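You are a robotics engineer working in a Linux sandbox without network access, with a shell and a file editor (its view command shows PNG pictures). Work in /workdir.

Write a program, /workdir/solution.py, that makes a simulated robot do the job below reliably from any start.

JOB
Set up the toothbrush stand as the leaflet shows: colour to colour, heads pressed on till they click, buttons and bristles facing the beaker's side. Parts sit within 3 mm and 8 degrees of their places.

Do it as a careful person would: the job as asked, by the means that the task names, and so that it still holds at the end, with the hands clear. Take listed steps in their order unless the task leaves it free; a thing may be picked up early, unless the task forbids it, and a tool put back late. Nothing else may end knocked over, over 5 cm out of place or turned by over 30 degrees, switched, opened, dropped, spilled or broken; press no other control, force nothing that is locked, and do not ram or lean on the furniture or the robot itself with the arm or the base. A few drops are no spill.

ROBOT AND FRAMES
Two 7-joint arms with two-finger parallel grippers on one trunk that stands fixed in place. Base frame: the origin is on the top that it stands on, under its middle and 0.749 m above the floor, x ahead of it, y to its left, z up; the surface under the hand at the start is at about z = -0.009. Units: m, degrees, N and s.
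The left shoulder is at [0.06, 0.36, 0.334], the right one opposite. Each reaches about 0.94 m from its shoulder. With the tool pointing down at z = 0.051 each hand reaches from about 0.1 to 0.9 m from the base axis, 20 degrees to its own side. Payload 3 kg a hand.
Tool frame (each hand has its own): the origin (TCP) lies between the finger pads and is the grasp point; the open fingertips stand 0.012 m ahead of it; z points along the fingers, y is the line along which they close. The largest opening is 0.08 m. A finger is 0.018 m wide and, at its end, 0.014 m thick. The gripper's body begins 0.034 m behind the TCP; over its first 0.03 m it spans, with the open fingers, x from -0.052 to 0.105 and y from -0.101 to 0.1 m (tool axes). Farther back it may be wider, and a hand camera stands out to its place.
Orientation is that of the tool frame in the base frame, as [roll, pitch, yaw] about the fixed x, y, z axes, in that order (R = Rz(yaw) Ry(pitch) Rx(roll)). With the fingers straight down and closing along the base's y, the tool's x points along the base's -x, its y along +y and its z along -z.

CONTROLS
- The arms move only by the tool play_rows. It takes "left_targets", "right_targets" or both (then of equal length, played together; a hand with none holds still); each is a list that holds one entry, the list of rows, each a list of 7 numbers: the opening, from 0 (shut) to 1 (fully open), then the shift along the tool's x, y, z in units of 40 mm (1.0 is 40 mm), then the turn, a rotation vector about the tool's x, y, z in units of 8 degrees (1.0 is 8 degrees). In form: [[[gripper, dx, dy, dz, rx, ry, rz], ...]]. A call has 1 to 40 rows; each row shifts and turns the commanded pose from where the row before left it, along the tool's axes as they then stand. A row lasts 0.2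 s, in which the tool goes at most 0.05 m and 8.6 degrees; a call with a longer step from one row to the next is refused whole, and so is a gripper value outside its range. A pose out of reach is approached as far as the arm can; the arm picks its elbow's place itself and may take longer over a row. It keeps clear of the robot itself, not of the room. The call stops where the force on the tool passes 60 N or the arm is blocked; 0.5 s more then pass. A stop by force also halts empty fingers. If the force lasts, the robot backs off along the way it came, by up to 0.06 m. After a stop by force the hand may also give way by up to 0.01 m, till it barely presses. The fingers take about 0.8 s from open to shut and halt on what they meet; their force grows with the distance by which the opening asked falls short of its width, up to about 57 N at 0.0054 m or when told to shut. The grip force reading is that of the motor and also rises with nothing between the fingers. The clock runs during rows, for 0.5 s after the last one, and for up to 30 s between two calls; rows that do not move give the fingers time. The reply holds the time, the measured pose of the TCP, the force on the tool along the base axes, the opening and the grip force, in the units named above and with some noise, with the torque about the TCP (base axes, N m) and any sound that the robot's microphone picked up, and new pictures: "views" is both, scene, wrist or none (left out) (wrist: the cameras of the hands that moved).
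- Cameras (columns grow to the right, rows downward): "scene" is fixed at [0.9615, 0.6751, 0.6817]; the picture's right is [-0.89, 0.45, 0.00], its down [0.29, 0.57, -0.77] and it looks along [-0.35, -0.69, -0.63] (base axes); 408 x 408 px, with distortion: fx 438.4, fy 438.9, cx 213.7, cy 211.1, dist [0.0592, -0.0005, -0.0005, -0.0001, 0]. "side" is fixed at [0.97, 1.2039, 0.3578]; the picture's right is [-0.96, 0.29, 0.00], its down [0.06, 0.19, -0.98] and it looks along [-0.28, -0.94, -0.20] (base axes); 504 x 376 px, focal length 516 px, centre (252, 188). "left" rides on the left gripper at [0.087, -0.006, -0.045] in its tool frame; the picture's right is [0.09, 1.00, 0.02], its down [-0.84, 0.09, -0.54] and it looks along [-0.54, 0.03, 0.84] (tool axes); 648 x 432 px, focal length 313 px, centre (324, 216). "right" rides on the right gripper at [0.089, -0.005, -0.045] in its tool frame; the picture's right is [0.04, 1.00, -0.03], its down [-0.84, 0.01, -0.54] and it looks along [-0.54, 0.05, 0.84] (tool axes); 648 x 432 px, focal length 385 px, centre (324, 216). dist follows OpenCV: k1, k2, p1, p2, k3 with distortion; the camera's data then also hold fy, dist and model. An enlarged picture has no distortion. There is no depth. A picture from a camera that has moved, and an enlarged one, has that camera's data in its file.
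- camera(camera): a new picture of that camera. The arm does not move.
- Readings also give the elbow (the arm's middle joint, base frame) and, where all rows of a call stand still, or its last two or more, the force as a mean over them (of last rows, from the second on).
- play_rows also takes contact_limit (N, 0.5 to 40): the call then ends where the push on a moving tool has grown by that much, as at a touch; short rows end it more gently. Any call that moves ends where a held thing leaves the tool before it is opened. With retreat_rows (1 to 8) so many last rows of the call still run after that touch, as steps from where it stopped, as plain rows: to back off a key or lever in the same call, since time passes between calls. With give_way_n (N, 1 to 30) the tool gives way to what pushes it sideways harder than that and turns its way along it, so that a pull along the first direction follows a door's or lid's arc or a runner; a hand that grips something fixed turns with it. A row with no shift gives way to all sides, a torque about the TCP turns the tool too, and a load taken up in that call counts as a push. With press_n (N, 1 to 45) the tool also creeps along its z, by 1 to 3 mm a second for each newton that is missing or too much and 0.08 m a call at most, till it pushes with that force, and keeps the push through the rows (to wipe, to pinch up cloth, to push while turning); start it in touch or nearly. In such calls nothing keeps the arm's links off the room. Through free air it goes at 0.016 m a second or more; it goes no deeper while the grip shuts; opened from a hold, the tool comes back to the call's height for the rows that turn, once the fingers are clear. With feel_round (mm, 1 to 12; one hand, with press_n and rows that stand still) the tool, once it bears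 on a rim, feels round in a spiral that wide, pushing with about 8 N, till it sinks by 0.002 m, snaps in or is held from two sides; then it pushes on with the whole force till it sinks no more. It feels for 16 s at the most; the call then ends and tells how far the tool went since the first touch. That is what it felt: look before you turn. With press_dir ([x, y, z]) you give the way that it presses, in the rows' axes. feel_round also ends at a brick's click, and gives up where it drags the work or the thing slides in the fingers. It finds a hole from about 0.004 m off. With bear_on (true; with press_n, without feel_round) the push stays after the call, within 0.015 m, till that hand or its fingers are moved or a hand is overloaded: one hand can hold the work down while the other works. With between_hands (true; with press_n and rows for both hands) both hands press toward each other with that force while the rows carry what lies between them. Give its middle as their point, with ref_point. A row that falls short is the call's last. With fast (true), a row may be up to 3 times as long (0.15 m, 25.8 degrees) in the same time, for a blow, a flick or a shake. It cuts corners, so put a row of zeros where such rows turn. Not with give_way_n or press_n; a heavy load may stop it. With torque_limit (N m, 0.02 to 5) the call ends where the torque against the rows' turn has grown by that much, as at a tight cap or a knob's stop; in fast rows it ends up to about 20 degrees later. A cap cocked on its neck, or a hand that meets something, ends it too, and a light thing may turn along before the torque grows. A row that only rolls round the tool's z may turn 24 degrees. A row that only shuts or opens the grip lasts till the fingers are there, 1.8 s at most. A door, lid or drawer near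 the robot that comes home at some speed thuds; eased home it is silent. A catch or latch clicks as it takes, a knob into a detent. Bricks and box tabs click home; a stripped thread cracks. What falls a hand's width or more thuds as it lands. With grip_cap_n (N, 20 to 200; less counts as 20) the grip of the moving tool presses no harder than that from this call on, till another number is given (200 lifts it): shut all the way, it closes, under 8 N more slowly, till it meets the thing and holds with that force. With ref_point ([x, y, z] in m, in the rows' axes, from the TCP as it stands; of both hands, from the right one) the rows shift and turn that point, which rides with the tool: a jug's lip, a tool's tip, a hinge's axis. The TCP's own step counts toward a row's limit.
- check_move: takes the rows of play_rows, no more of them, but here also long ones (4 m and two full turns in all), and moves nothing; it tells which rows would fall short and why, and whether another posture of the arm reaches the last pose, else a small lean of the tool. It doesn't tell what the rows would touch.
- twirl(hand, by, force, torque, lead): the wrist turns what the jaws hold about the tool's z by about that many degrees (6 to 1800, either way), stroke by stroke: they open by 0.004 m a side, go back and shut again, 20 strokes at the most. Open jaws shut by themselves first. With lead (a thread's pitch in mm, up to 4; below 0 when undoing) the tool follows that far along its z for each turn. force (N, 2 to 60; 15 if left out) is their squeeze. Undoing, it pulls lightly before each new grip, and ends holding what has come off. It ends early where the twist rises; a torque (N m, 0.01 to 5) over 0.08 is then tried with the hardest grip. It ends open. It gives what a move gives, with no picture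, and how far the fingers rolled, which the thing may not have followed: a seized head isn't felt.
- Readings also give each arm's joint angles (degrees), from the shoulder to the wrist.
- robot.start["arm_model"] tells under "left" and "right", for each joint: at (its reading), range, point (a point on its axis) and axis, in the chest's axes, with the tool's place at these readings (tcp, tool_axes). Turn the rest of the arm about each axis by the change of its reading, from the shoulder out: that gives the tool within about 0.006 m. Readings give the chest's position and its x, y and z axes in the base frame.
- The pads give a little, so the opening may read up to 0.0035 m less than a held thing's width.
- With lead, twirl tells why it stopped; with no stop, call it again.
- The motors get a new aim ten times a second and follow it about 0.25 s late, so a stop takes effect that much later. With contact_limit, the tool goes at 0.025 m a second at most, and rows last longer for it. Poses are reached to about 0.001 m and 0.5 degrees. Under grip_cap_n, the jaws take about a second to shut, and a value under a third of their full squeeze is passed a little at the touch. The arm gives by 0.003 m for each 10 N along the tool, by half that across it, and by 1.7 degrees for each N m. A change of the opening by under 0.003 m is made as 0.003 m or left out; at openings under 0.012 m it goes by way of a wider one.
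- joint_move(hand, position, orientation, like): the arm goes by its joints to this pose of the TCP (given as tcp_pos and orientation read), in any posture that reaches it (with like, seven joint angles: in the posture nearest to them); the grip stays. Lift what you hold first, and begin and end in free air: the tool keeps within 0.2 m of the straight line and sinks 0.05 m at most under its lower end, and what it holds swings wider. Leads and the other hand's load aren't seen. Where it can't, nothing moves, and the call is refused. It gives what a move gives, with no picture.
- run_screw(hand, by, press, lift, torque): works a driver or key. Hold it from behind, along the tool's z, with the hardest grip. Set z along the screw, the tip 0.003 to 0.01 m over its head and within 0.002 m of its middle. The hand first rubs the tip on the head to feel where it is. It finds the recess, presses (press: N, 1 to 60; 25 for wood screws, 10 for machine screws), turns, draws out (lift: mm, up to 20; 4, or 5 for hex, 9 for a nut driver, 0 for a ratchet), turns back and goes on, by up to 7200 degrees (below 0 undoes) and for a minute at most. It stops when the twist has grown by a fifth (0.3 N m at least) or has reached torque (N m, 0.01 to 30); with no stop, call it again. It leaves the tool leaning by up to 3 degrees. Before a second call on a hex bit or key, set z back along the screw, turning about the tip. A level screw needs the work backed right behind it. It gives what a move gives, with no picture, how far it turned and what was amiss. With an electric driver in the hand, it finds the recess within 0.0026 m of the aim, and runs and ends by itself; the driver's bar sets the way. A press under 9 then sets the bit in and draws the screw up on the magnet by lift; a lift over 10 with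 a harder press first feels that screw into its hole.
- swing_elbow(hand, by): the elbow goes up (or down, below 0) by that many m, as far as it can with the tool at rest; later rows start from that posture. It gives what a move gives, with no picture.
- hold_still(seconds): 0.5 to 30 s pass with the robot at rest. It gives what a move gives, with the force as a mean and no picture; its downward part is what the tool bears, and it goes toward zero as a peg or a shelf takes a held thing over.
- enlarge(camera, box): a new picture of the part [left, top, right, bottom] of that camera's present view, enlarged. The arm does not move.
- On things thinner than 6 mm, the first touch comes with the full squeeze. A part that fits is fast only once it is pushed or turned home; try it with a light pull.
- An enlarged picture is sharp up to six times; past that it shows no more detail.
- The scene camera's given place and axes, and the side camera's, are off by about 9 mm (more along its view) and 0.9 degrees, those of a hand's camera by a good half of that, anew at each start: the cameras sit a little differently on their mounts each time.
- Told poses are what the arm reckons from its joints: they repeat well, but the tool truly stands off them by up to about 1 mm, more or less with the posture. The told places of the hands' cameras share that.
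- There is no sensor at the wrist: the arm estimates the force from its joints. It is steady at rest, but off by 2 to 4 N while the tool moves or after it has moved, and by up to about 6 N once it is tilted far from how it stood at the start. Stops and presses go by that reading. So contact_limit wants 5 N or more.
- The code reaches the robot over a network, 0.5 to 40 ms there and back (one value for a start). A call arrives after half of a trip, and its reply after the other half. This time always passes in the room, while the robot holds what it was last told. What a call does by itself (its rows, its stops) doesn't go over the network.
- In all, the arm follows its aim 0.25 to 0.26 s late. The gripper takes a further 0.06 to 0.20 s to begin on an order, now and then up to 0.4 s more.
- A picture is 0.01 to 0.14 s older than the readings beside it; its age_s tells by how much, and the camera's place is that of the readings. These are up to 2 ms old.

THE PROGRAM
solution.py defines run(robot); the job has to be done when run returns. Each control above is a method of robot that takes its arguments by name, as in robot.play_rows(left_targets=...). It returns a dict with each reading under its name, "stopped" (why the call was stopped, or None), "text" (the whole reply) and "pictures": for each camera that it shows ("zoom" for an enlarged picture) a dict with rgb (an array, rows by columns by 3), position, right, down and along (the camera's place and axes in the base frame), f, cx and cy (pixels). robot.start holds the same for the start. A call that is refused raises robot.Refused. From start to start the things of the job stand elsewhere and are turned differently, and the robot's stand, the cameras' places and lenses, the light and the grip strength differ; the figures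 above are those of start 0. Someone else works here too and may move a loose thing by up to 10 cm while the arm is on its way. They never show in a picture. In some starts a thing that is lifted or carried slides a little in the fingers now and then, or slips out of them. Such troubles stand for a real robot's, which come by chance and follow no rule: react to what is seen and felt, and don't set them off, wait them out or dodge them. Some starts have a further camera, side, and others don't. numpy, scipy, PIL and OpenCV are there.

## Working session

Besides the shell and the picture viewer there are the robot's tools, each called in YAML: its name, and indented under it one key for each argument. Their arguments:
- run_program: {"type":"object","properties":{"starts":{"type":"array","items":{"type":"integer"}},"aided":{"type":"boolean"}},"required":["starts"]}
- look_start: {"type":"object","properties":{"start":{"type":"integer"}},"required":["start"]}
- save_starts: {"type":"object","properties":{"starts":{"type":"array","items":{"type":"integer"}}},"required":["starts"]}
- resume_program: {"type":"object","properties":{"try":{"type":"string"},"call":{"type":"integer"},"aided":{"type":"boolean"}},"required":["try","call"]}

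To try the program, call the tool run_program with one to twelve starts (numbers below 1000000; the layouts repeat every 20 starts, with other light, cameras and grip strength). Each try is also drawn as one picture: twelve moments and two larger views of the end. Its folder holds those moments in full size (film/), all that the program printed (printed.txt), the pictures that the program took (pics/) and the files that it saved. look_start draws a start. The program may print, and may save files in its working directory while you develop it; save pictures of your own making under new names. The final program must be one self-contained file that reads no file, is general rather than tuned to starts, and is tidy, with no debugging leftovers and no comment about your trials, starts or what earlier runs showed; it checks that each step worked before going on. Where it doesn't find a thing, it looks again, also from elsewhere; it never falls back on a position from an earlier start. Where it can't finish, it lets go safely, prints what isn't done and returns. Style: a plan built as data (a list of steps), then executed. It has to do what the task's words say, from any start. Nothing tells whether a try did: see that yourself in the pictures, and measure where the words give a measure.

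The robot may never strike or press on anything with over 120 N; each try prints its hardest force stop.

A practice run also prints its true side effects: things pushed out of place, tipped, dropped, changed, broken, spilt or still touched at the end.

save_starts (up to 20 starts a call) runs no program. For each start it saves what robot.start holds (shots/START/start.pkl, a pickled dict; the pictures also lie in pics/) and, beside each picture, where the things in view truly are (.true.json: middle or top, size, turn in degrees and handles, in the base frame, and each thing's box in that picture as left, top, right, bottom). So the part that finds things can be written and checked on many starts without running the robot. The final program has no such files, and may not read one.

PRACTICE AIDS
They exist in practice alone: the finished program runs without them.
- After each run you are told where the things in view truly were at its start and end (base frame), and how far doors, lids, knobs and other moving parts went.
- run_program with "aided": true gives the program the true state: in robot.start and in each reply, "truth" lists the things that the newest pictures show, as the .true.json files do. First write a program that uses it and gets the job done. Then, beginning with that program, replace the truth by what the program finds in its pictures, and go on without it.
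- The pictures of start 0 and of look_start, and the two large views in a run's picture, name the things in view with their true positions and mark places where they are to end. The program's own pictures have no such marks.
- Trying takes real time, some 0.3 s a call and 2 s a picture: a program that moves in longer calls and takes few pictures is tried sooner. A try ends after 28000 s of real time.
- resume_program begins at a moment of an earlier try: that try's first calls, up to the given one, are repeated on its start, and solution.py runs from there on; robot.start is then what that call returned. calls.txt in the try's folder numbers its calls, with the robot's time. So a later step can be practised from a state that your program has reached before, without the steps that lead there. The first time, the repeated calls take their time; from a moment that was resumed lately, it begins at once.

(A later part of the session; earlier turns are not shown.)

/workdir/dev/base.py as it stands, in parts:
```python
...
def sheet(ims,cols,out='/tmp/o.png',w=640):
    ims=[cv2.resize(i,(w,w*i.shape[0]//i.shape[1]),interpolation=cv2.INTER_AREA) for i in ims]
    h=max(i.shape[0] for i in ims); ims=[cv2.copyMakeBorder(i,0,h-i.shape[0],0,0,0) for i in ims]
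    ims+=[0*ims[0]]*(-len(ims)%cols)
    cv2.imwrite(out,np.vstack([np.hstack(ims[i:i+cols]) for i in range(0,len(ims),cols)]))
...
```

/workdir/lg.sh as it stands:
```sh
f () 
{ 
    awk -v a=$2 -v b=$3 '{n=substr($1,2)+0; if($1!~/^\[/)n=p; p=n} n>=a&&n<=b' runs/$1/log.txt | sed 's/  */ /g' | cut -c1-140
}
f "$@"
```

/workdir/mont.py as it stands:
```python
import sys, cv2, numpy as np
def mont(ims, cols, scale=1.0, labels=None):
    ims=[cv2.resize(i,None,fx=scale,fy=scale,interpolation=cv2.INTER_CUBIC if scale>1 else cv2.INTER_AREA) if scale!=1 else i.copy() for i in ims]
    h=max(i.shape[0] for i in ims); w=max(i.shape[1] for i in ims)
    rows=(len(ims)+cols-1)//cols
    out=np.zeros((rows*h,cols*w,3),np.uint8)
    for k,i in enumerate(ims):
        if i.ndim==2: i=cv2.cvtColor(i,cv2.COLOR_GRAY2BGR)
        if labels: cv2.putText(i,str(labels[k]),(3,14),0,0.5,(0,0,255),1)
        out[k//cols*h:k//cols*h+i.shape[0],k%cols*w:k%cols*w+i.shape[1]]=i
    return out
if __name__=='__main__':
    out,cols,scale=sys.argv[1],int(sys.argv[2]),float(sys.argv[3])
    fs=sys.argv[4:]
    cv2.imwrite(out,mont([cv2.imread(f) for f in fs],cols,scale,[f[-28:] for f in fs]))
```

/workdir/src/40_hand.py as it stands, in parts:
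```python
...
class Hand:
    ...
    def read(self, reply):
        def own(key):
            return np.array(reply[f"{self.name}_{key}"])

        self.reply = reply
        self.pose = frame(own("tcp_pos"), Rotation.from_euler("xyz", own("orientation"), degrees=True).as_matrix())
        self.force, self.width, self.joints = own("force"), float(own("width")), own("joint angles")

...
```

run_program:
  starts: [107,108,110,111,112,113,114,115,116,117,118,119]
  aided: true

```text
start 107: the program ran to its end; ended at 588 s after 393 calls; force stops 0; side effects: none; picture: runs/015_start107/film.png
truly, at the start (base frame, m): toothbrush stand middle [0.513, -0.072, 0.006], turned 80.0 degrees; toothbrush handle middle [0.464, -0.304, 0.069], turned 96.0 degrees; marker ring middle [0.482, 0.179, 0.001], turned 144.0 degrees; toothbrush handle middle [0.526, -0.412, 0.069], turned 71.0 degrees; marker ring middle [0.425, 0.241, 0.001], turned 130.0 degrees; toothbrush handle middle [0.534, -0.31, 0.069], turned 111.0 degrees; marker ring middle [0.518, 0.349, -0.004], turned -16.0 degrees; toothbrush handle middle [0.456, -0.407, 0.069], turned 81.0 degrees; marker ring middle [0.726, 0.332, -0.004], turned -140.0 degrees; rinsing beaker middle [0.592, -0.299, 0.037], turned -4.0 degrees; travel toothpaste middle [0.568, 0.152, 0.058], turned -57.0 degrees; brush head middle [0.511, 0.134, 0.031], turned 41.0 degrees; brush head middle [0.525, 0.189, 0.031], turned 92.0 degrees; brush head middle [0.514, 0.243, 0.031], turned 65.0 degrees; brush head middle [0.557, 0.249, 0.031], turned 91.0 degrees; brush head tray middle [0.528, 0.205, 0.0], turned 65.0 degrees
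truly, at the end (base frame, m): toothbrush stand middle [0.513, -0.072, 0.006], turned 80.0 degrees; toothbrush handle middle [0.459, -0.151, 0.073], turned 85.0 degrees; marker ring middle [0.459, -0.151, 0.122], turned 165.0 degrees; toothbrush handle middle [0.469, -0.094, 0.073], turned 81.0 degrees; marker ring middle [0.469, -0.093, 0.122], turned 103.0 degrees; toothbrush handle middle [0.479, -0.037, 0.073], turned 80.0 degrees; marker ring middle [0.479, -0.036, 0.122], turned -54.0 degrees; toothbrush handle middle [0.488, 0.02, 0.073], turned 82.0 degrees; marker ring middle [0.488, 0.02, 0.122], turned -177.0 degrees; rinsing beaker middle [0.533, -0.134, 0.045], turned 31.0 degrees; travel toothpaste middle [0.552, -0.02, 0.065], turned -100.0 degrees; brush head middle [0.48, -0.037, 0.161], turned 80.0 degrees; brush head middle [0.49, 0.02, 0.161], turned 80.0 degrees; brush head middle [0.471, -0.094, 0.161], turned 81.0 degrees; brush head middle [0.46, -0.151, 0.161], turned 80.0 degrees
The toothbrush stand is set up.

start 108: the program ran to its end; ended at 596 s after 401 calls; force stops 0; side effects: none; picture: runs/015_start108/film.png
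truly, at the start (base frame, m): toothbrush stand middle [0.493, 0.091, 0.007], turned 65.0 degrees; toothbrush handle middle [0.495, -0.184, 0.067], turned 110.0 degrees; marker ring middle [0.497, 0.493, -0.002], turned -116.0 degrees; toothbrush handle middle [0.516, -0.249, 0.067], turned 99.0 degrees; marker ring middle [0.428, 0.358, 0.002], turned -159.0 degrees; toothbrush handle middle [0.423, -0.178, 0.067], turned -93.0 degrees; marker ring middle [0.397, 0.255, 0.002], turned -67.0 degrees; toothbrush handle middle [0.484, -0.309, 0.067], turned -104.0 degrees; marker ring middle [0.373, 0.482, -0.002], turned 176.0 degrees; rinsing beaker middle [0.597, -0.125, 0.033], turned 131.0 degrees; travel toothpaste middle [0.549, 0.51, 0.052], turned -31.0 degrees; brush head middle [0.465, 0.263, 0.031], turned 80.0 degrees; brush head middle [0.464, 0.303, 0.031], turned 133.0 degrees; brush head middle [0.472, 0.358, 0.031], turned 83.0 degrees; brush head middle [0.448, 0.38, 0.031], turned 117.0 degrees; brush head tray middle [0.463, 0.338, 0.002], turned 95.0 degrees
truly, at the end (base frame, m): toothbrush stand middle [0.493, 0.091, 0.007], turned 65.0 degrees; toothbrush handle middle [0.425, 0.033, 0.07], turned 65.0 degrees; marker ring middle [0.425, 0.034, 0.116], turned -90.0 degrees; toothbrush handle middle [0.448, 0.082, 0.07], turned 66.0 degrees; marker ring middle [0.448, 0.082, 0.116], turned -20.0 degrees; toothbrush handle middle [0.471, 0.132, 0.07], turned 66.0 degrees; marker ring middle [0.471, 0.131, 0.116], turned -1.0 degrees; toothbrush handle middle [0.493, 0.181, 0.07], turned 65.0 degrees; marker ring middle [0.493, 0.181, 0.116], turned 122.0 degrees; rinsing beaker middle [0.495, 0.03, 0.044], turned 179.0 degrees; travel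 toothpaste middle [0.542, 0.128, 0.063], turned -115.0 degrees; brush head middle [0.426, 0.033, 0.154], turned 65.0 degrees; brush head middle [0.449, 0.082, 0.154], turned 66.0 degrees; brush head middle [0.495, 0.18, 0.154], turned 65.0 degrees; brush head middle [0.472, 0.131, 0.154], turned 65.0 degrees; hand towel middle [0.382, -0.817, 0.402], its own corners [[0.357, -0.652, 0.259], [0.392, -0.976, 0.26], [0.411, -0.983, 0.261], [0.369, -0.664, 0.261]], 9% lying open
Setback: a part is out of place.
The toothbrush stand is set up.

start 110: the program ran to its end; ended at 699 s after 466 calls; force stops 0; side effects: none; picture: runs/015_start110/film.png
truly, at the start (base frame, m): toothbrush stand middle [0.453, -0.028, 0.006], turned 121.0 degrees; toothbrush handle middle [0.668, -0.18, 0.065], turned 117.0 degrees; marker ring middle [0.418, 0.302, -0.003], turned 14.0 degrees; toothbrush handle middle [0.696, -0.266, 0.065], turned 66.0 degrees; marker ring middle [0.209, 0.198, 0.001], turned 41.0 degrees; toothbrush handle middle [0.638, -0.338, 0.065], turned -66.0 degrees; marker ring middle [0.321, 0.389, -0.003], turned -59.0 degrees; toothbrush handle middle [0.599, -0.251, 0.065], turned -106.0 degrees; marker ring middle [0.337, 0.22, 0.001], turned 143.0 degrees; rinsing beaker middle [0.717, -0.132, 0.032], turned 55.0 degrees; travel toothpaste middle [0.279, 0.085, 0.054], turned -162.0 degrees; brush head middle [0.372, 0.159, 0.029], turned 143.0 degrees; brush head middle [0.31, 0.171, 0.029], turned 132.0 degrees; brush head middle [0.268, 0.212, 0.029], turned 122.0 degrees; brush head middle [0.242, 0.246, 0.029], turned 132.0 degrees; hand towel middle [0.896, -0.821, 0.402], its own corners [[0.783, -0.698, 0.259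], [0.993, -0.947, 0.259], [1.013, -0.942, 0.261], [0.799, -0.701, 0.261]], 9% lying open
truly, at the end (base frame, m): toothbrush stand middle [0.381, -0.052, 0.006], turned 121.0 degrees; toothbrush handle middle [0.392, -0.139, 0.069], turned 121.0 degrees; marker ring middle [0.392, -0.139, 0.114], turned -38.0 degrees; toothbrush handle middle [0.363, -0.094, 0.069], turned 124.0 degrees; marker ring middle [0.363, -0.094, 0.114], turned 10.0 degrees; toothbrush handle middle [0.335, -0.048, 0.069], turned 120.0 degrees; marker ring middle [0.335, -0.048, 0.114], turned -127.0 degrees; toothbrush handle middle [0.308, -0.002, 0.069], turned 118.0 degrees; marker ring middle [0.308, -0.003, 0.114], turned 97.0 degrees; rinsing beaker middle [0.433, -0.083, 0.043], turned 129.0 degrees; travel toothpaste middle [0.377, 0.008, 0.062], turned 121.0 degrees; brush head middle [0.393, -0.138, 0.15], turned 122.0 degrees; brush head middle [0.364, -0.093, 0.15], turned 121.0 degrees; brush head middle [0.336, -0.048, 0.15], turned 120.0 degrees; brush head middle [0.309, -0.002, 0.15], turned 121.0 degrees
Setback: the stand's top is not felt where it was seen.
The toothbrush stand is set up.

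start 111: the program ran to its end; ended at 1003 s after 621 calls; force stops 0; side effects: none; picture: runs/015_start111/film.png
truly, at the start (base frame, m): toothbrush stand middle [0.458, -0.059, 0.007], turned 136.0 degrees; toothbrush handle middle [0.623, -0.245, 0.074], turned -85.0 degrees; marker ring middle [0.322, 0.348, -0.003], turned -78.0 degrees; toothbrush handle middle [0.563, -0.28, 0.074], turned -81.0 degrees; marker ring middle [0.345, 0.185, 0.001], turned -174.0 degrees; toothbrush handle middle [0.631, -0.364, 0.074], turned 75.0 degrees; marker ring middle [0.248, 0.304, -0.003], turned -74.0 degrees; toothbrush handle middle [0.671, -0.293, 0.074], turned 21.0 degrees; marker ring middle [0.308, 0.243, 0.001], turned 127.0 degrees; rinsing beaker middle [0.772, -0.282, 0.036], turned -45.0 degrees; travel toothpaste middle [0.2, 0.156, 0.062], turned 147.0 degrees; brush head middle [0.342, 0.087, 0.033], turned 141.0 degrees; brush head middle [0.337, 0.148, 0.033], turned 173.0 degrees; brush head middle [0.276, 0.208, 0.033], turned 110.0 degrees; brush head middle [0.242, 0.233, 0.033], turned 101.0 degrees; handle tray middle [0.664, -0.27, -0.002], turned 118.0 degrees
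truly, at the end (base frame, m): toothbrush stand middle [0.518, -0.004, 0.007], turned 135.0 degrees; toothbrush handle middle [0.553, -0.099, 0.078], turned 136.0 degrees; marker ring middle [0.552, -0.099, 0.13], turned 153.0 degrees; toothbrush handle middle [0.174, -0.108, 0.006], turned 171.0 degrees; marker ring middle [0.345, 0.185, 0.001], turned -174.0 degrees; toothbrush handle middle [0.468, -0.013, 0.078], turned 135.0 degrees; marker ring middle [0.468, -0.012, 0.13], turned -114.0 degrees; toothbrush handle middle [0.424, 0.031, 0.078], turned 133.0 degrees; marker ring middle [0.424, 0.03, 0.13], turned 127.0 degrees; rinsing beaker middle [0.583, -0.026, 0.049], turned -110.0 degrees; travel toothpaste middle [0.498, 0.061, 0.07], turned 136.0 degrees; brush head middle [0.554, -0.098, 0.171], turned 135.0 degrees; brush head middle [0.469, -0.012, 0.171], turned 135.0 degrees; brush head middle [0.425, 0.032, 0.171], turned 136.0 degrees; brush head middle [0.242, 0.233, 0.033], turned 101.0 degrees; leaflet middle [0.317, -0.29, 0.125], turned 133.0 degrees
Setback: the stand is not seen clearly.
Setback: a part is out of place.
Setback: the handle (orange) does not go into its place.
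Setback: the right arm stopped in row 3 (right hand): the held thing left the tool; the commanded pose is now the measured one.
Setback: there is no way to take the handle (orange).
Setback: there is no way to take the handle (orange).
Setback: there is no way to take the handle (orange).
Setback: there is no way to take the handle (orange).
Setback: there is no way to take the handle (orange).
Setback: there is no way to take the handle (orange).
Setback: there is no way to take the handle (orange).
Setback: there is no way to take the handle (orange).
Setback: there is no way to take the handle (orange).
Not done: fit handle orange
Not done: fit ring orange
Not done: fit head orange

start 112: the program ran to its end; ended at 1127 s after 754 calls; force stops 0; side effects: none; picture: runs/015_start112/film.png
truly, at the start (base frame, m): toothbrush stand middle [0.476, 0.005, 0.012], turned 97.0 degrees; toothbrush handle middle [0.479, -0.363, 0.074], turned 150.0 degrees; marker ring middle [0.447, 0.225, 0.007], turned 85.0 degrees; toothbrush handle middle [0.447, -0.234, 0.074], turned -96.0 degrees; marker ring middle [0.39, 0.415, 0.003], turned 136.0 degrees; toothbrush handle middle [0.518, -0.349, 0.074], turned 59.0 degrees; marker ring middle [0.439, 0.312, 0.007], turned 139.0 degrees; toothbrush handle middle [0.527, -0.259, 0.074], turned -55.0 degrees; marker ring middle [0.48, 0.377, 0.007], turned 59.0 degrees; rinsing beaker middle [0.624, -0.322, 0.039], turned 99.0 degrees; travel toothpaste middle [0.527, 0.318, 0.013], turned 10.0 degrees; brush head middle [0.505, 0.222, 0.037], turned 104.0 degrees; brush head middle [0.502, 0.261, 0.037], turned 144.0 degrees; brush head middle [0.496, 0.306, 0.037], turned 103.0 degrees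; brush head middle [0.44, 0.336, 0.037], turned 110.0 degrees; handle tray middle [0.548, -0.29, 0.004], turned 98.0 degrees
truly, at the end (base frame, m): toothbrush stand middle [0.476, 0.005, 0.012], turned 97.0 degrees; toothbrush handle middle [0.448, -0.084, 0.078], turned 98.0 degrees; marker ring middle [0.448, -0.084, 0.126], turned 52.0 degrees; toothbrush handle middle [0.44, -0.028, 0.078], turned 97.0 degrees; marker ring middle [0.441, -0.028, 0.126], turned 87.0 degrees; toothbrush handle middle [0.433, 0.027, 0.078], turned 99.0 degrees; marker ring middle [0.433, 0.027, 0.126], turned 102.0 degrees; toothbrush handle middle [0.426, 0.083, 0.078], turned 97.0 degrees; marker ring middle [0.48, 0.377, 0.007], turned 59.0 degrees; rinsing beaker middle [0.512, -0.047, 0.051], turned 140.0 degrees; travel toothpaste middle [0.527, 0.318, 0.013], turned 10.0 degrees; brush head middle [0.449, -0.084, 0.164], turned 96.0 degrees; brush head middle [0.442, -0.028, 0.164], turned 94.0 degrees; brush head middle [0.435, 0.028, 0.164], turned 96.0 degrees; brush head middle [0.532, 0.49, 0.033], turned 120.0 degrees; hand towel middle [0.359, -0.896, 0.407], its own corners [[0.343, -0.73, 0.265], [0.361, -1.055, 0.265], [0.379, -1.063, 0.267], [0.354, -0.742, 0.266]], 9% lying open
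Setback: there is no way to take the ring (yellow).
Setback: there is no way to take the ring (yellow).
Setback: there is no way to take the ring (yellow).
Setback: there is no way to take the ring (yellow).
Setback: there is no way to take the ring (yellow).
Setback: there is no way to take the ring (yellow).
Setback: there is no way to take the ring (yellow).
Setback: there is no way to take the ring (yellow).
Setback: there is no way to take the ring (yellow).
Setback: there is no way to take the ring (yellow).
Setback: there is no way to take the ring (yellow).
Setback: there is no way to take the ring (yellow).
Setback: there is no way to take the tube.
Setback: there is no way to take the tube.
Setback: there is no way to take the tube.
Setback: there is no room to take the tube.
Setback: there is no way to take the tube.
Setback: there is no way to take the tube.
Setback: there is no way to take the tube.
Setback: there is no way to take the tube.
Setback: there is no way to take the tube.
Setback: there is no room to take the tube.
Setback: there is no way to take the tube.
Setback: there is no way to take the tube.
Not done: fit ring yellow
Not done: fit head yellow
Not done: fit tube

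start 113: the program ran to its end; ended at 918 s after 564 calls; force stops 0; side effects: brush tray b tipped; brush tray b was pushed out of place; picture: runs/015_start113/film.png
truly, at the start (base frame, m): toothbrush stand middle [0.471, 0.031, 0.01], turned 103.0 degrees; toothbrush handle middle [0.532, -0.159, 0.075], turned 60.0 degrees; marker ring middle [0.507, 0.299, 0.004], turned -46.0 degrees; toothbrush handle middle [0.429, -0.278, 0.075], turned -93.0 degrees; marker ring middle [0.566, 0.418, 0.005], turned 10.0 degrees; toothbrush handle middle [0.465, -0.173, 0.075], turned -155.0 degrees; marker ring middle [0.543, 0.376, 0.004], turned 70.0 degrees; toothbrush handle middle [0.542, -0.263, 0.075], turned -129.0 degrees; marker ring middle [0.405, 0.445, 0.0], turned -38.0 degrees; rinsing beaker middle [0.612, -0.282, 0.038], turned 113.0 degrees; travel toothpaste middle [0.465, 0.451, 0.059], turned 7.0 degrees; brush head middle [0.463, 0.24, 0.035], turned 87.0 degrees; brush head middle [0.445, 0.275, 0.035], turned 141.0 degrees; brush head middle [0.477, 0.312, 0.035], turned 73.0 degrees; brush head middle [0.446, 0.353, 0.035], turned 157.0 degrees; handle tray middle [0.531, -0.226, 0.002], turned 93.0 degrees
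truly, at the end (base frame, m): toothbrush stand middle [0.398, -0.066, 0.01], turned 155.0 degrees; toothbrush handle middle [0.46, -0.141, 0.079], turned 155.0 degrees; marker ring middle [0.46, -0.142, 0.129], turned -78.0 degrees; toothbrush handle middle [0.407, -0.116, 0.079], turned 154.0 degrees; marker ring middle [0.369, 0.293, 0.006], turned 30.0 degrees; toothbrush handle middle [0.354, -0.09, 0.079], turned 155.0 degrees; marker ring middle [0.266, -0.172, 0.017], turned -113.0 degrees; toothbrush handle middle [0.308, -0.063, 0.08], turned 154.0 degrees; marker ring middle [0.405, 0.445, 0.0], turned -38.0 degrees; rinsing beaker middle [0.623, -0.307, 0.038], turned 123.0 degrees; travel toothpaste middle [0.465, 0.451, 0.059], turned 7.0 degrees; brush head middle [0.407, 0.194, 0.003], turned 127.0 degrees; brush head middle [0.404, 0.171, 0.004], turned 134.0 degrees; brush head middle [0.455, 0.193, 0.004], turned -33.0 degrees; brush head middle [0.282, -0.19, 0.04], turned 100.0 degrees; leaflet middle [0.15, -0.047, 0.128], turned 98.0 degrees
Setback: the handle (yellow) does not sit right.
Setback: the ring (orange) is not seen in the fingers.
Setback: the left arm stopped in row 6 (left hand): the held thing left the tool; the commanded pose is now the measured one.
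Setback: there is no way to take the ring (orange).
Setback: there is no way to take the ring (orange).
Setback: there is no way to take the ring (orange).
Setback: there is no way to take the ring (orange).
Setback: there is no way to take the ring (orange).
Setback: there is no way to take the ring (orange).
Setback: there is no way to take the ring (orange).
Setback: there is no way to take the ring (orange).
Setback: there is no way to take the ring (orange).
Setback: there is no way to take the ring (orange).

start 114: the program ran to its end; ended at 603 s after 382 calls; force stops 0; side effects: none; picture: runs/015_start114/film.png
truly, at the start (base frame, m): toothbrush stand middle [0.479, -0.006, 0.006], turned 91.0 degrees; toothbrush handle middle [0.488, -0.236, 0.073], turned -167.0 degrees; marker ring middle [0.667, 0.32, -0.004], turned 115.0 degrees; toothbrush handle middle [0.547, -0.324, 0.073], turned -142.0 degrees; marker ring middle [0.444, 0.198, 0.0], turned -147.0 degrees; toothbrush handle middle [0.556, -0.224, 0.073], turned 154.0 degrees; marker ring middle [0.672, 0.199, -0.004], turned -53.0 degrees; toothbrush handle middle [0.474, -0.369, 0.073], turned 176.0 degrees; marker ring middle [0.559, 0.407, -0.004], turned 35.0 degrees; rinsing beaker middle [0.615, -0.325, 0.035], turned 36.0 degrees; travel toothpaste middle [0.449, 0.387, 0.057], turned -74.0 degrees; brush head middle [0.49, 0.201, 0.032], turned 148.0 degrees; brush head middle [0.511, 0.246, 0.032], turned 96.0 degrees; brush head middle [0.486, 0.273, 0.032], turned 87.0 degrees; brush head middle [0.494, 0.335, 0.032], turned 93.0 degrees; handle tray middle [0.562, -0.29, -0.002], turned 99.0 degrees
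truly, at the end (base frame, m): toothbrush stand middle [0.481, -0.005, 0.006], turned 91.0 degrees; toothbrush handle middle [0.441, -0.098, 0.077], turned 89.0 degrees; marker ring middle [0.441, -0.098, 0.129], turned 73.0 degrees; toothbrush handle middle [0.44, -0.037, 0.077], turned 89.0 degrees; marker ring middle [0.44, -0.037, 0.129], turned -177.0 degrees; toothbrush handle middle [0.439, 0.024, 0.077], turned 92.0 degrees; marker ring middle [0.439, 0.023, 0.129], turned -78.0 degrees; toothbrush handle middle [0.437, 0.085, 0.077], turned 91.0 degrees; marker ring middle [0.437, 0.085, 0.129], turned -6.0 degrees; rinsing beaker middle [0.514, -0.065, 0.048], turned 66.0 degrees; travel toothpaste middle [0.512, 0.056, 0.069], turned -89.0 degrees; brush head middle [0.443, -0.098, 0.17], turned 92.0 degrees; brush head middle [0.441, 0.024, 0.17], turned 91.0 degrees; brush head middle [0.442, -0.037, 0.17], turned 91.0 degrees; brush head middle [0.438, 0.085, 0.17], turned 92.0 degrees
The toothbrush stand is set up.

start 115: the program ran to its end; ended at 997 s after 623 calls; force stops 0; side effects: brush ring yellow is still touched; brush tray b was pushed out of place; picture: runs/015_start115/film.png
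truly, at the start (base frame, m): toothbrush stand middle [0.444, -0.058, 0.014], turned 92.0 degrees; toothbrush handle middle [0.381, -0.295, 0.08], turned -41.0 degrees; marker ring middle [0.544, 0.357, 0.004], turned 45.0 degrees; toothbrush handle middle [0.458, -0.283, 0.08], turned 33.0 degrees; marker ring middle [0.536, 0.143, 0.008], turned -143.0 degrees; toothbrush handle middle [0.419, -0.407, 0.08], turned 118.0 degrees; marker ring middle [0.669, 0.218, 0.009], turned 113.0 degrees; toothbrush handle middle [0.472, -0.407, 0.08], turned 165.0 degrees; marker ring middle [0.632, 0.23, 0.008], turned -48.0 degrees; rinsing beaker middle [0.552, -0.363, 0.043], turned 154.0 degrees; travel toothpaste middle [0.441, 0.287, 0.068], turned 93.0 degrees; brush head middle [0.478, 0.173, 0.04], turned 40.0 degrees; brush head middle [0.503, 0.199, 0.04], turned 89.0 degrees; brush head middle [0.551, 0.231, 0.04], turned 12.0 degrees; brush head middle [0.54, 0.268, 0.04], turned 43.0 degrees; handle tray middle [0.486, -0.332, 0.005], turned 97.0 degrees
truly, at the end (base frame, m): toothbrush stand middle [0.444, -0.059, 0.014], turned 93.0 degrees; toothbrush handle middle [0.406, -0.152, 0.085], turned 92.0 degrees; marker ring middle [0.406, -0.152, 0.136], turned -34.0 degrees; toothbrush handle middle [0.403, -0.092, 0.085], turned 94.0 degrees; marker ring middle [0.403, -0.093, 0.136], turned -158.0 degrees; toothbrush handle middle [0.401, -0.031, 0.085], turned 91.0 degrees; marker ring middle [0.573, 0.208, 0.025], turned -64.0 degrees; toothbrush handle middle [0.397, 0.03, 0.085], turned 95.0 degrees; marker ring middle [0.399, 0.031, 0.189], turned -173.0 degrees; rinsing beaker middle [0.552, -0.363, 0.043], turned 154.0 degrees; travel toothpaste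 middle [0.365, 0.302, 0.01], turned 117.0 degrees; brush head middle [0.485, 0.251, 0.016], turned 117.0 degrees; brush head middle [0.351, 0.244, 0.007], turned 124.0 degrees; brush head middle [0.537, 0.243, 0.017], turned -108.0 degrees; brush head middle [0.551, 0.25, 0.017], turned 22.0 degrees; brush head tray middle [0.505, 0.122, 0.029], turned 25.0 degrees
Setback: a part is out of place.
Setback: the ring (teal) is not between the fingers.
Setback: the left arm stopped in row 5 (left hand): the held thing left the tool; the commanded pose is now the measured one.
Setback: the left arm stopped in row 9 (left hand): the held thing left the tool; the commanded pose is now the measured one.
Setback: the ring (purple) is not where it was.
Setback: the left arm stopped in row 4 (left hand): the held thing left the tool; the commanded pose is now the measured one.
Setback: something is in the way of the ring (purple).
Setback: the left arm stopped in row 10 (left hand): the held thing left the tool; the commanded pose is now the measured one.
Setback: there is no way to take the ring (purple).
Setback: the ring (purple) is not found.

start 116: the program ran to its end; ended at 642 s after 409 calls; force stops 0; side effects: none; picture: runs/015_start116/film.png
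truly, at the start (base frame, m): toothbrush stand middle [0.455, -0.001, 0.008], turned 88.0 degrees; toothbrush handle middle [0.518, -0.234, 0.074], turned 64.0 degrees; marker ring middle [0.627, 0.23, 0.002], turned 76.0 degrees; toothbrush handle middle [0.529, -0.363, 0.074], turned 67.0 degrees; marker ring middle [0.679, 0.244, 0.002], turned 67.0 degrees; toothbrush handle middle [0.489, -0.354, 0.074], turned -154.0 degrees; marker ring middle [0.594, 0.261, 0.002], turned 107.0 degrees; toothbrush handle middle [0.447, -0.244, 0.074], turned -81.0 degrees; marker ring middle [0.653, 0.352, 0.002], turned 141.0 degrees; rinsing beaker middle [0.572, -0.236, 0.037], turned -20.0 degrees; travel toothpaste middle [0.517, 0.387, 0.062], turned -153.0 degrees; brush head middle [0.567, 0.221, 0.034], turned 109.0 degrees; brush head middle [0.552, 0.262, 0.034], turned 113.0 degrees; brush head middle [0.588, 0.316, 0.034], turned 39.0 degrees; brush head middle [0.587, 0.37, 0.034], turned 96.0 degrees; brush head tray middle [0.574, 0.299, 0.001], turned 84.0 degrees
truly, at the end (base frame, m): toothbrush stand middle [0.456, 0.0, 0.008], turned 88.0 degrees; toothbrush handle middle [0.411, -0.09, 0.079], turned 88.0 degrees; marker ring middle [0.411, -0.09, 0.13], turned 32.0 degrees; toothbrush handle middle [0.413, -0.03, 0.079], turned 88.0 degrees; marker ring middle [0.413, -0.03, 0.13], turned 34.0 degrees; toothbrush handle middle [0.415, 0.031, 0.079], turned 88.0 degrees; marker ring middle [0.415, 0.031, 0.13], turned 108.0 degrees; toothbrush handle middle [0.416, 0.093, 0.079], turned 88.0 degrees; marker ring middle [0.416, 0.092, 0.13], turned 108.0 degrees; rinsing beaker middle [0.486, -0.062, 0.049], turned 10.0 degrees; travel toothpaste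 middle [0.489, 0.06, 0.071], turned 90.0 degrees; brush head middle [0.413, -0.09, 0.172], turned 88.0 degrees; brush head middle [0.417, 0.092, 0.172], turned 80.0 degrees; brush head middle [0.417, 0.031, 0.172], turned 89.0 degrees; brush head middle [0.415, -0.03, 0.172], turned 88.0 degrees; hand towel middle [0.267, -0.873, 0.402], its own corners [[0.272, -0.705, 0.259], [0.249, -1.031, 0.259], [0.266, -1.041, 0.261], [0.282, -0.719, 0.261]], 9% lying open
Setback: the head (orange) is not where it was.
Setback: a part is out of place.
Not done: fit head yellow

start 117: the program ran to its end; ended at 735 s after 465 calls; force stops 0; side effects: none; picture: runs/015_start117/film.png
truly, at the start (base frame, m): toothbrush stand middle [0.491, 0.053, 0.004], turned 78.0 degrees; toothbrush handle middle [0.522, -0.166, 0.064], turned -34.0 degrees; marker ring middle [0.421, 0.32, -0.002], turned 118.0 degrees; toothbrush handle middle [0.49, -0.31, 0.064], turned 98.0 degrees; marker ring middle [0.616, 0.426, -0.002], turned -57.0 degrees; toothbrush handle middle [0.443, -0.278, 0.064], turned -126.0 degrees; marker ring middle [0.429, 0.396, -0.002], turned 139.0 degrees; toothbrush handle middle [0.449, -0.193, 0.064], turned -119.0 degrees; marker ring middle [0.601, 0.496, -0.005], turned 65.0 degrees; rinsing beaker middle [0.587, -0.282, 0.03], turned -61.0 degrees; travel toothpaste middle [0.467, 0.316, 0.053], turned -52.0 degrees; brush head middle [0.514, 0.272, 0.027], turned 103.0 degrees; brush head middle [0.528, 0.34, 0.027], turned 114.0 degrees; brush head middle [0.53, 0.374, 0.027], turned 40.0 degrees; brush head middle [0.528, 0.45, 0.027], turned 98.0 degrees; brush head tray middle [0.534, 0.361, -0.002], turned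 84.0 degrees
truly, at the end (base frame, m): toothbrush stand middle [0.491, 0.053, 0.004], turned 78.0 degrees; toothbrush handle middle [0.436, -0.02, 0.068], turned 75.0 degrees; marker ring middle [0.436, -0.02, 0.115], turned -51.0 degrees; toothbrush handle middle [0.447, 0.034, 0.068], turned 77.0 degrees; marker ring middle [0.447, 0.034, 0.115], turned -113.0 degrees; toothbrush handle middle [0.459, 0.088, 0.068], turned 78.0 degrees; marker ring middle [0.46, 0.087, 0.115], turned -37.0 degrees; toothbrush handle middle [0.471, 0.142, 0.068], turned 78.0 degrees; marker ring middle [0.471, 0.142, 0.115], turned 20.0 degrees; rinsing beaker middle [0.507, -0.007, 0.041], turned -30.0 degrees; travel toothpaste middle [0.53, 0.101, 0.061], turned -102.0 degrees; brush head middle [0.461, 0.087, 0.152], turned 76.0 degrees; brush head middle [0.472, 0.141, 0.152], turned 79.0 degrees; brush head middle [0.438, -0.021, 0.152], turned 78.0 degrees; brush head middle [0.449, 0.034, 0.152], turned 78.0 degrees; hand towel middle [0.291, -0.827, 0.399], its own corners [[0.29, -0.66, 0.256], [0.278, -0.985, 0.256], [0.295, -0.995, 0.258], [0.3, -0.673, 0.258]], 9% lying open
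Setback: the head (yellow) is not where it was.
Setback: the head (yellow) is not found.
The toothbrush stand is set up.

start 118: the program ran to its end; ended at 640 s after 408 calls; force stops 0; side effects: none; picture: runs/015_start118/film.png
truly, at the start (base frame, m): toothbrush stand middle [0.521, 0.044, 0.004], turned 62.0 degrees; toothbrush handle middle [0.513, -0.224, 0.066], turned 101.0 degrees; marker ring middle [0.35, 0.267, -0.001], turned -133.0 degrees; toothbrush handle middle [0.47, -0.314, 0.066], turned -26.0 degrees; marker ring middle [0.541, 0.222, -0.001], turned -41.0 degrees; toothbrush handle middle [0.438, -0.239, 0.066], turned -99.0 degrees; marker ring middle [0.447, 0.458, -0.005], turned 101.0 degrees; toothbrush handle middle [0.526, -0.299, 0.066], turned -159.0 degrees; marker ring middle [0.405, 0.273, -0.001], turned -167.0 degrees; rinsing beaker middle [0.613, -0.261, 0.031], turned 171.0 degrees; travel toothpaste middle [0.58, 0.454, 0.051], turned -26.0 degrees; brush head middle [0.459, 0.215, 0.029], turned 73.0 degrees; brush head middle [0.457, 0.258, 0.029], turned 117.0 degrees; brush head middle [0.447, 0.328, 0.029], turned 68.0 degrees; brush head middle [0.455, 0.382, 0.029], turned 98.0 degrees; brush head tray middle [0.467, 0.309, -0.001], turned 82.0 degrees
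truly, at the end (base frame, m): toothbrush stand middle [0.522, 0.044, 0.004], turned 62.0 degrees; toothbrush handle middle [0.448, -0.014, 0.07], turned 62.0 degrees; marker ring middle [0.448, -0.014, 0.119], turned -157.0 degrees; toothbrush handle middle [0.474, 0.037, 0.07], turned 63.0 degrees; marker ring middle [0.474, 0.036, 0.119], turned -66.0 degrees; toothbrush handle middle [0.499, 0.087, 0.07], turned 63.0 degrees; marker ring middle [0.499, 0.087, 0.119], turned 63.0 degrees; toothbrush handle middle [0.527, 0.138, 0.07], turned 63.0 degrees; marker ring middle [0.527, 0.138, 0.119], turned 180.0 degrees; rinsing beaker middle [0.522, -0.02, 0.043], turned -132.0 degrees; travel toothpaste middle [0.574, 0.08, 0.063], turned -118.0 degrees; brush head middle [0.449, -0.014, 0.158], turned 63.0 degrees; brush head middle [0.476, 0.036, 0.158], turned 62.0 degrees; brush head middle [0.501, 0.086, 0.158], turned 63.0 degrees; brush head middle [0.528, 0.137, 0.158], turned 62.0 degrees; hand towel middle [0.374, -0.867, 0.399], its own corners [[0.353, -0.7, 0.256], [0.381, -1.025, 0.257], [0.4, -1.033, 0.258], [0.364, -0.713, 0.258]], 9% lying open
The toothbrush stand is set up.

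start 119: the program did not end by itself; ended at 319 s after 217 calls; force stops 0; side effects: none; picture: runs/015_start119/film.png
truly, at the start (base frame, m): toothbrush stand middle [0.432, -0.03, 0.006], turned 93.0 degrees; toothbrush handle middle [0.4, -0.313, 0.07], turned -83.0 degrees; marker ring middle [0.545, 0.26, 0.0], turned -95.0 degrees; toothbrush handle middle [0.481, -0.292, 0.07], turned -166.0 degrees; marker ring middle [0.548, 0.198, 0.0], turned -47.0 degrees; toothbrush handle middle [0.41, -0.393, 0.07], turned -156.0 degrees; marker ring middle [0.424, 0.253, 0.0], turned -43.0 degrees; toothbrush handle middle [0.499, -0.43, 0.07], turned -93.0 degrees; marker ring middle [0.561, 0.344, -0.004], turned 77.0 degrees; rinsing beaker middle [0.599, -0.313, 0.034], turned -77.0 degrees; travel toothpaste middle [0.654, 0.361, 0.055], turned -124.0 degrees; brush head middle [0.498, 0.137, 0.031], turned 77.0 degrees; brush head middle [0.502, 0.208, 0.031], turned 145.0 degrees; brush head middle [0.524, 0.233, 0.031], turned 70.0 degrees; brush head middle [0.497, 0.284, 0.031], turned 104.0 degrees; handle tray middle [0.504, -0.366, -0.003], turned 85.0 degrees
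truly, at the end (base frame, m): toothbrush stand middle [0.432, -0.03, 0.006], turned 93.0 degrees; toothbrush handle middle [0.395, -0.121, 0.075], turned 93.0 degrees; marker ring middle [0.395, -0.121, 0.125], turned -148.0 degrees; toothbrush handle middle [0.393, -0.062, 0.075], turned 92.0 degrees; marker ring middle [0.415, -0.229, -0.004], turned -116.0 degrees; toothbrush handle middle [0.39, -0.003, 0.075], turned 92.0 degrees; marker ring middle [0.424, 0.253, 0.0], turned -43.0 degrees; toothbrush handle middle [0.386, 0.057, 0.075], turned 93.0 degrees; marker ring middle [0.561, 0.344, -0.004], turned 77.0 degrees; rinsing beaker middle [0.599, -0.313, 0.034], turned -77.0 degrees; travel toothpaste middle [0.654, 0.361, 0.055], turned -124.0 degrees; brush head middle [0.498, 0.137, 0.031], turned 77.0 degrees; brush head middle [0.502, 0.208, 0.031], turned 145.0 degrees; brush head middle [0.524, 0.233, 0.031], turned 70.0 degrees; brush head middle [0.497, 0.284, 0.031], turned 104.0 degrees; leaflet middle [0.197, -0.007, 0.124], turned 84.0 degrees
Setback: the ring (orange) is not where it was.
```

```bash
cd /workdir; tail -n 12 runs/015_start119/log.txt | cut -c1-160; cat runs/015_start119/printed.txt | tail -5; tail -n 3 runs/015_start119/calls.txt; grep -n "TRUTH\|pick ring\|gripped" runs/015_start119/log.txt | cut -c1-160 | tail -6; grep -h "JUDGE\|END" runs/015*/log.txt | cut -c1-60 | paste - -
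```

```text
[195 p49]   handle 0.91 [ 0.4  0.  -0.1]
[197 p49]   lowered [ 0.1 -0.   0. ] [-0.9  1.6  0.1]
[199 p49] heard thud
[200 p50] look ring (orange) 0.44 0.77 [ 0.3  0.4 -1.2] [ 0.1 -0.1  0.2]
      TRUTH off by 169: marker ring [0.415, -0.229, -0.004] -116.0 0
[200 p50] SETBACK the ring (orange) is not where it was
[201 p50] STEP fit ring orange 1 294.0 242.8
[215 p54] tray 0.98 [513.4 217.1   0.9]
[215 p54] follow stand 0.98 [ 0. -0. -0.] [-0.   0.  -0.1]
[215 p54]   ring (orange) 0.79 0.48 [391.9 -62.8 123. ] 1.0
[216 p55]      closer 0.62 [385.2 -63.2 124.6] 0.98
[216 p55]   ring (orange) 1.27 0.90 [ 414.5 -228.2   -8. ] 1.0
Setback: the ring (orange) is not where it was.
215 316.8 s enlarge
216 319.0 s enlarge
217 319.3 s enlarge
98:[149 p40] gripped 24.1 of 24.3 0.0 
126:[171 p45] pick ring (teal) left 4.2 [545.3 259.9  11.8] lean 24 turn -147 open 24.4
127:[174 p45] gripped 19.7 of 20.9 0.0 
136:[188 p48] pick ring (orange) left 1.9 [547.6 198.2  11.8] lean 24 turn 166 open 27.9
137:[191 p48] gripped 19.4 of 20.9 0.0 
143:      TRUTH off by 169: marker ring [0.415, -0.229, -0.004] -116.0 0
[390 p74] JUDGE [1.2 5. ] []	[390 p74] END cpu 68 []
[398 p77] JUDGE [1.4 1. ] []	[398 p77] END cpu 64 []
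[463 p87] JUDGE [1.7 3. ] []	[463 p87] END cpu 70 []
[618 p142] JUDGE [347.6  89. ] ['handle (orange) [-335.8  -5	[618 p142] END cpu 120 ['handle (orange)', 'ring (orange)', 
[751 p212] JUDGE [320.4  87. ] ['ring (yellow) [  52.8  292.	[751 p212] END cpu 168 ['ring (yellow)', 'head (yellow)', 't
[562 p221] ABORT END	[562 p221] JUDGE [536.6  90. ] ['handle (yellow) [7.3 2.5 1.
[562 p221] END cpu 202 ['ring (orange)', 'ring (purple)', 'r	[379 p72] JUDGE [1.8 2. ] []
[379 p72] END cpu 71 []	[621 p221] ABORT END
[621 p221] JUDGE [435.3  90. ] ['ring (purple) [ 172.4  238.	[621 p221] END cpu 166 ['ring (purple)', 'ring (yellow)', 'h
[406 p82] JUDGE [2. 8.] ['head (yellow) [-1.9 -0.3 -0. ] y8 	[406 p82] END cpu 64 ['head (yellow)']
[462 p100] JUDGE [1.1 3. ] []	[462 p100] END cpu 82 []
[405 p78] JUDGE [1.9 1. ] []	[405 p78] END cpu 65 []
```

```bash
cd /workdir && grep "TRUTH\|pick \|gripped\|SETBACK\|aside\|stopped\|heard" runs/015_start113/log.txt | sed 's/  */ /g' | cut -c1-140 | head -42; echo; grep "TRUTH\|pick \|gripped\|SETBACK\|aside\|stopped\|heard" runs/015_start115/log.txt | sed 's/  */ /g' | cut -c1-140 | sed -n 9,36p
```

```text
[25 p7] stopped stopped in row 8 (left hand): the force on the tool changed by as much as was asked; the commanded pose now lies on the row'
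[93 p31] pick handle (teal) right 0.3 [ 531.9 -159.3 119.7] lean 0 turn 180 open 31.2
[96 p31] gripped 23.9 of 24.2 0.0 
[111 p34] pick handle (orange) right 1.8 [ 429.2 -278.7 119.7] lean 0 turn 15 open 31.0
[114 p34] gripped 23.2 of 24.0 0.0 
[131 p37] pick handle (purple) left 1.3 [ 465.3 -174. 119.7] lean 0 turn 90 open 28.2
[134 p37] gripped 20.5 of 21.2 0.0 
[151 p40] pick handle (yellow) right 2.1 [ 542.1 -262.7 119.7] lean 0 turn -150 open 30.5
[154 p40] gripped 22.9 of 23.5 0.0 
[158 p41] TRUTH in hand [-0.5 -0. 0.7] yaw -10 tilt 1
[163 p42] SETBACK the handle (yellow) does not sit right
[171 p43] pick handle (yellow) left 0.1 [411.4 108.1 125.4] lean 0 turn 90 open 28.2
[174 p43] gripped 20.1 of 21.2 0.0 
[194 p48] pick ring (teal) left 2.6 [507.4 297.2 16.8] lean 35 turn 162 open 27.9
[197 p48] gripped 18.9 of 20.9 0.0 
[211 p51] pick ring (orange) left 2.3 [567.9 413.4 13.8] lean 0 turn 114 open 27.8
[214 p51] gripped 19.2 of 20.8 0.0 
[220 p52] TRUTH in hand [ 3. 0.3 -0.6] yaw -0 tilt 50
[220 p52] TRUTH moved toothbrush stand [0.471, 0.031, 0.01] 103.0 -> [0.398, -0.057, 0.01] 159.0 0
[220 p52] TRUTH moved toothbrush handle [0.451, -0.064, 0.079] 106.0 -> [0.466, -0.127, 0.079] 162.0 0
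[220 p52] TRUTH moved toothbrush handle [0.438, -0.006, 0.079] 103.0 -> [0.41, -0.105, 0.079] 159.0 0
[220 p52] TRUTH moved toothbrush handle [0.424, 0.051, 0.079] 105.0 -> [0.355, -0.085, 0.079] 160.0 0
[220 p52] TRUTH moved toothbrush handle [0.412, 0.108, 0.079] 104.0 -> [0.301, -0.064, 0.079] 159.0 0
[220 p52] TRUTH moved brush head [0.463, 0.24, 0.035] 87.0 -> [0.405, 0.192, 0.003] 128.0 90
[220 p52] TRUTH moved brush head [0.445, 0.275, 0.035] 141.0 -> [0.41, 0.176, 0.004] 137.0 93
[220 p52] TRUTH moved brush head [0.477, 0.312, 0.035] 73.0 -> [0.455, 0.193, 0.004] -33.0 93
[220 p52] TRUTH moved brush head [0.446, 0.353, 0.035] 157.0 -> [0.268, -0.008, 0.059] -160.0 69
[220 p52] TRUTH moved brush head tray [0.458, 0.298, 0.003] 100.0 -> [0.296, 0.069, 0.152] 19.0 51
[220 p52] TRUTH moved rinsing beaker [0.612, -0.282, 0.038] 113.0 -> [0.622, -0.302, 0.038] 119.0 0
 TRUTH off by 63: toothbrush handle [0.466, -0.127, 0.079] 162.0 0
 TRUTH off by 63: marker ring [0.466, -0.127, 0.129] -65.0 0
 TRUTH off by 55: toothbrush handle [0.41, -0.105, 0.079] 159.0 0
 TRUTH off by 96: toothbrush handle [0.355, -0.085, 0.079] 160.0 0
 TRUTH off by 176: marker ring [0.299, -0.038, 0.043] -129.0 51
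 TRUTH off by 148: toothbrush handle [0.301, -0.064, 0.079] 159.0 0
 TRUTH off by 21: rinsing beaker [0.622, -0.302, 0.038] 119.0 0
 TRUTH off by 80: brush head [0.405, 0.192, 0.003] 128.0 90
 TRUTH off by 87: brush head [0.41, 0.176, 0.004] 137.0 93
 TRUTH off by 56: brush head [0.455, 0.193, 0.004] -33.0 93
 TRUTH off by 314: brush head [0.268, -0.008, 0.059] -160.0 69
[220 p52] SETBACK the ring (orange) is not seen in the fingers
[227 p53] TRUTH in hand [ 1.2 0.3 -0.5] yaw 0 tilt 4

[144 p40] pick handle (yellow) right 2.0 [ 472.2 -407.4 127.9] lean 0 turn 180 open 32.0
[147 p40] gripped 24.1 of 24.2 0.0 
[162 p44] SETBACK a part is out of place
[168 p45] pick handle (purple) right 1.4 [401.4 -29.3 133.9] lean 0 turn -105 open 29.0
[171 p45] gripped 19.8 of 21.3 0.0 
[193 p50] pick ring (teal) left 1.2 [544.1 356.8 13.8] lean 0 turn 45 open 28.3
[196 p50] gripped 0.0 of 21.3 0.0 
[198 p50] SETBACK the ring (teal) is not between the fingers
 TRUTH off by 154: marker ring [0.544, 0.357, 0.004] 45.0 0
[202 p51] TRUTH moved marker ring [0.544, 0.357, 0.004] 45.0 -> [0.607, 0.36, 0.004] 37.0 0
[217 p56] pick ring (teal) left 1.1 [607. 359.6 13.8] lean 0 turn 179 open 28.6
[220 p56] gripped 20.5 of 21.6 0.0 
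[224 p57] TRUTH in hand [ 0.4 -0.1 0.9] yaw -0 tilt 5
[236 p59] pick ring (orange) right 1.8 [536.6 142.9 19.1] lean 12 turn -70 open 28.5
[239 p59] gripped 19.8 of 21.5 0.0 
[260 p63] pick ring (purple) left 7.3 [668.3 218.1 21.2] lean 35 turn -81 open 28.3
[263 p63] gripped 19.8 of 21.3 0.0 
[266 p63] stopped stopped in row 5 (left hand): the held thing left the tool; the commanded pose is now the measured one
[266 p63] heard thud
[266 p63] SETBACK the left arm stopped in row 5 (left hand): the held thing left the tool; the commanded pose is now the measured one
[271 p64] TRUTH moved marker ring [0.669, 0.218, 0.009] 113.0 -> [0.682, 0.182, 0.017] 121.0 9
[271 p64] TRUTH moved marker ring [0.632, 0.23, 0.008] -48.0 -> [0.576, 0.303, 0.004] -142.0 180
[271 p64] TRUTH moved brush head tray [0.525, 0.219, 0.007] 69.0 -> [0.54, 0.166, 0.022] 76.0 8
[271 p64] TRUTH moved brush head [0.478, 0.173, 0.04] 40.0 -> [0.434, 0.166, 0.029] 34.0 97
[271 p64] TRUTH moved brush head [0.503, 0.199, 0.04] 89.0 -> [0.454, 0.212, 0.023] 8.0 100
[271 p64] TRUTH moved brush head [0.54, 0.268, 0.04] 43.0 -> [0.464, 0.259, 0.016] 70.0 93
[271 p64] TRUTH moved brush head [0.551, 0.231, 0.04] 12.0 -> [0.469, 0.28, 0.012] 82.0 90
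[271 p64] TRUTH moved travel toothpaste [0.441, 0.287, 0.068] 93.0 -> [0.366, 0.27, 0.017] 81.0 105
```

```bash
cd /workdir && ls runs/015_start119 runs/015_start119/pics | tail -14 | tr '\n' ' '; sed -n 190,200p runs/015_start119/calls.txt | tr '\n' ';'; bash lg.sh 015_start119 186 199; python3 - <<'E'
exec(open('dev/base.py').read())
fs=sorted(glob.glob('runs/015_start119/pics/*_zoom.png'))
print(len(fs),open(fs[-1][:-3]+'json').read()[:600])
sheet([cv2.imread(fs[i]) for i in (47,48,49,54,-1)]+[cv2.imread(sorted(glob.glob('runs/015_start119/film/*'))[-1])],3,w=480)
E
```

```text
230_zoom.json 230_zoom.png 236_zoom.json 236_zoom.png 240_zoom.json 240_zoom.png 243_zoom.json 243_zoom.png 246_zoom.json 246_zoom.png 247_zoom.json 247_zoom.png 248_zoom.json 248_zoom.png 190 276.5 s play_rows;191 277.6 s play_rows;192 279.3 s play_rows;193 279.4 s check_move;194 283.6 s play_rows;195 283.6 s enlarge;196 285.4 s play_rows;197 288.9 s play_rows;198 290.0 s play_rows;199 291.9 s play_rows;200 291.9 s enlarge;[187 p48] look ring (orange) 1.00 1.22 [ 0.2 0.5 -0.2] [-0.6 0.8 -0. ]
[188 p48] pick ring (orange) left 1.9 [547.6 198.2 11.8] lean 24 turn 166 open 27.9
[191 p48] gripped 19.4 of 20.9 0.0 
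[195 p49] in hand 0.98 [-0.4 -0.4 -0.2] [ 0.2 -0.5 0. ] w 19.4
[195 p49] handle 0.91 [ 0.4 0. -0.1]
[197 p49] lowered [ 0.1 -0. 0. ] [-0.9 1.6 0.1]
[199 p49] heard thud
56 {"position": [0.2472, -0.1104, 0.4199], "right": [-0.2806, 0.9597, 0.0158], "down": [0.903, 0.2583, 0.3433], "along": [0.3254, 0.1106, -0.9391], "f": 1935.9, "cx": 1068.0, "cy": 354.0, "age_s": 0.069}
```

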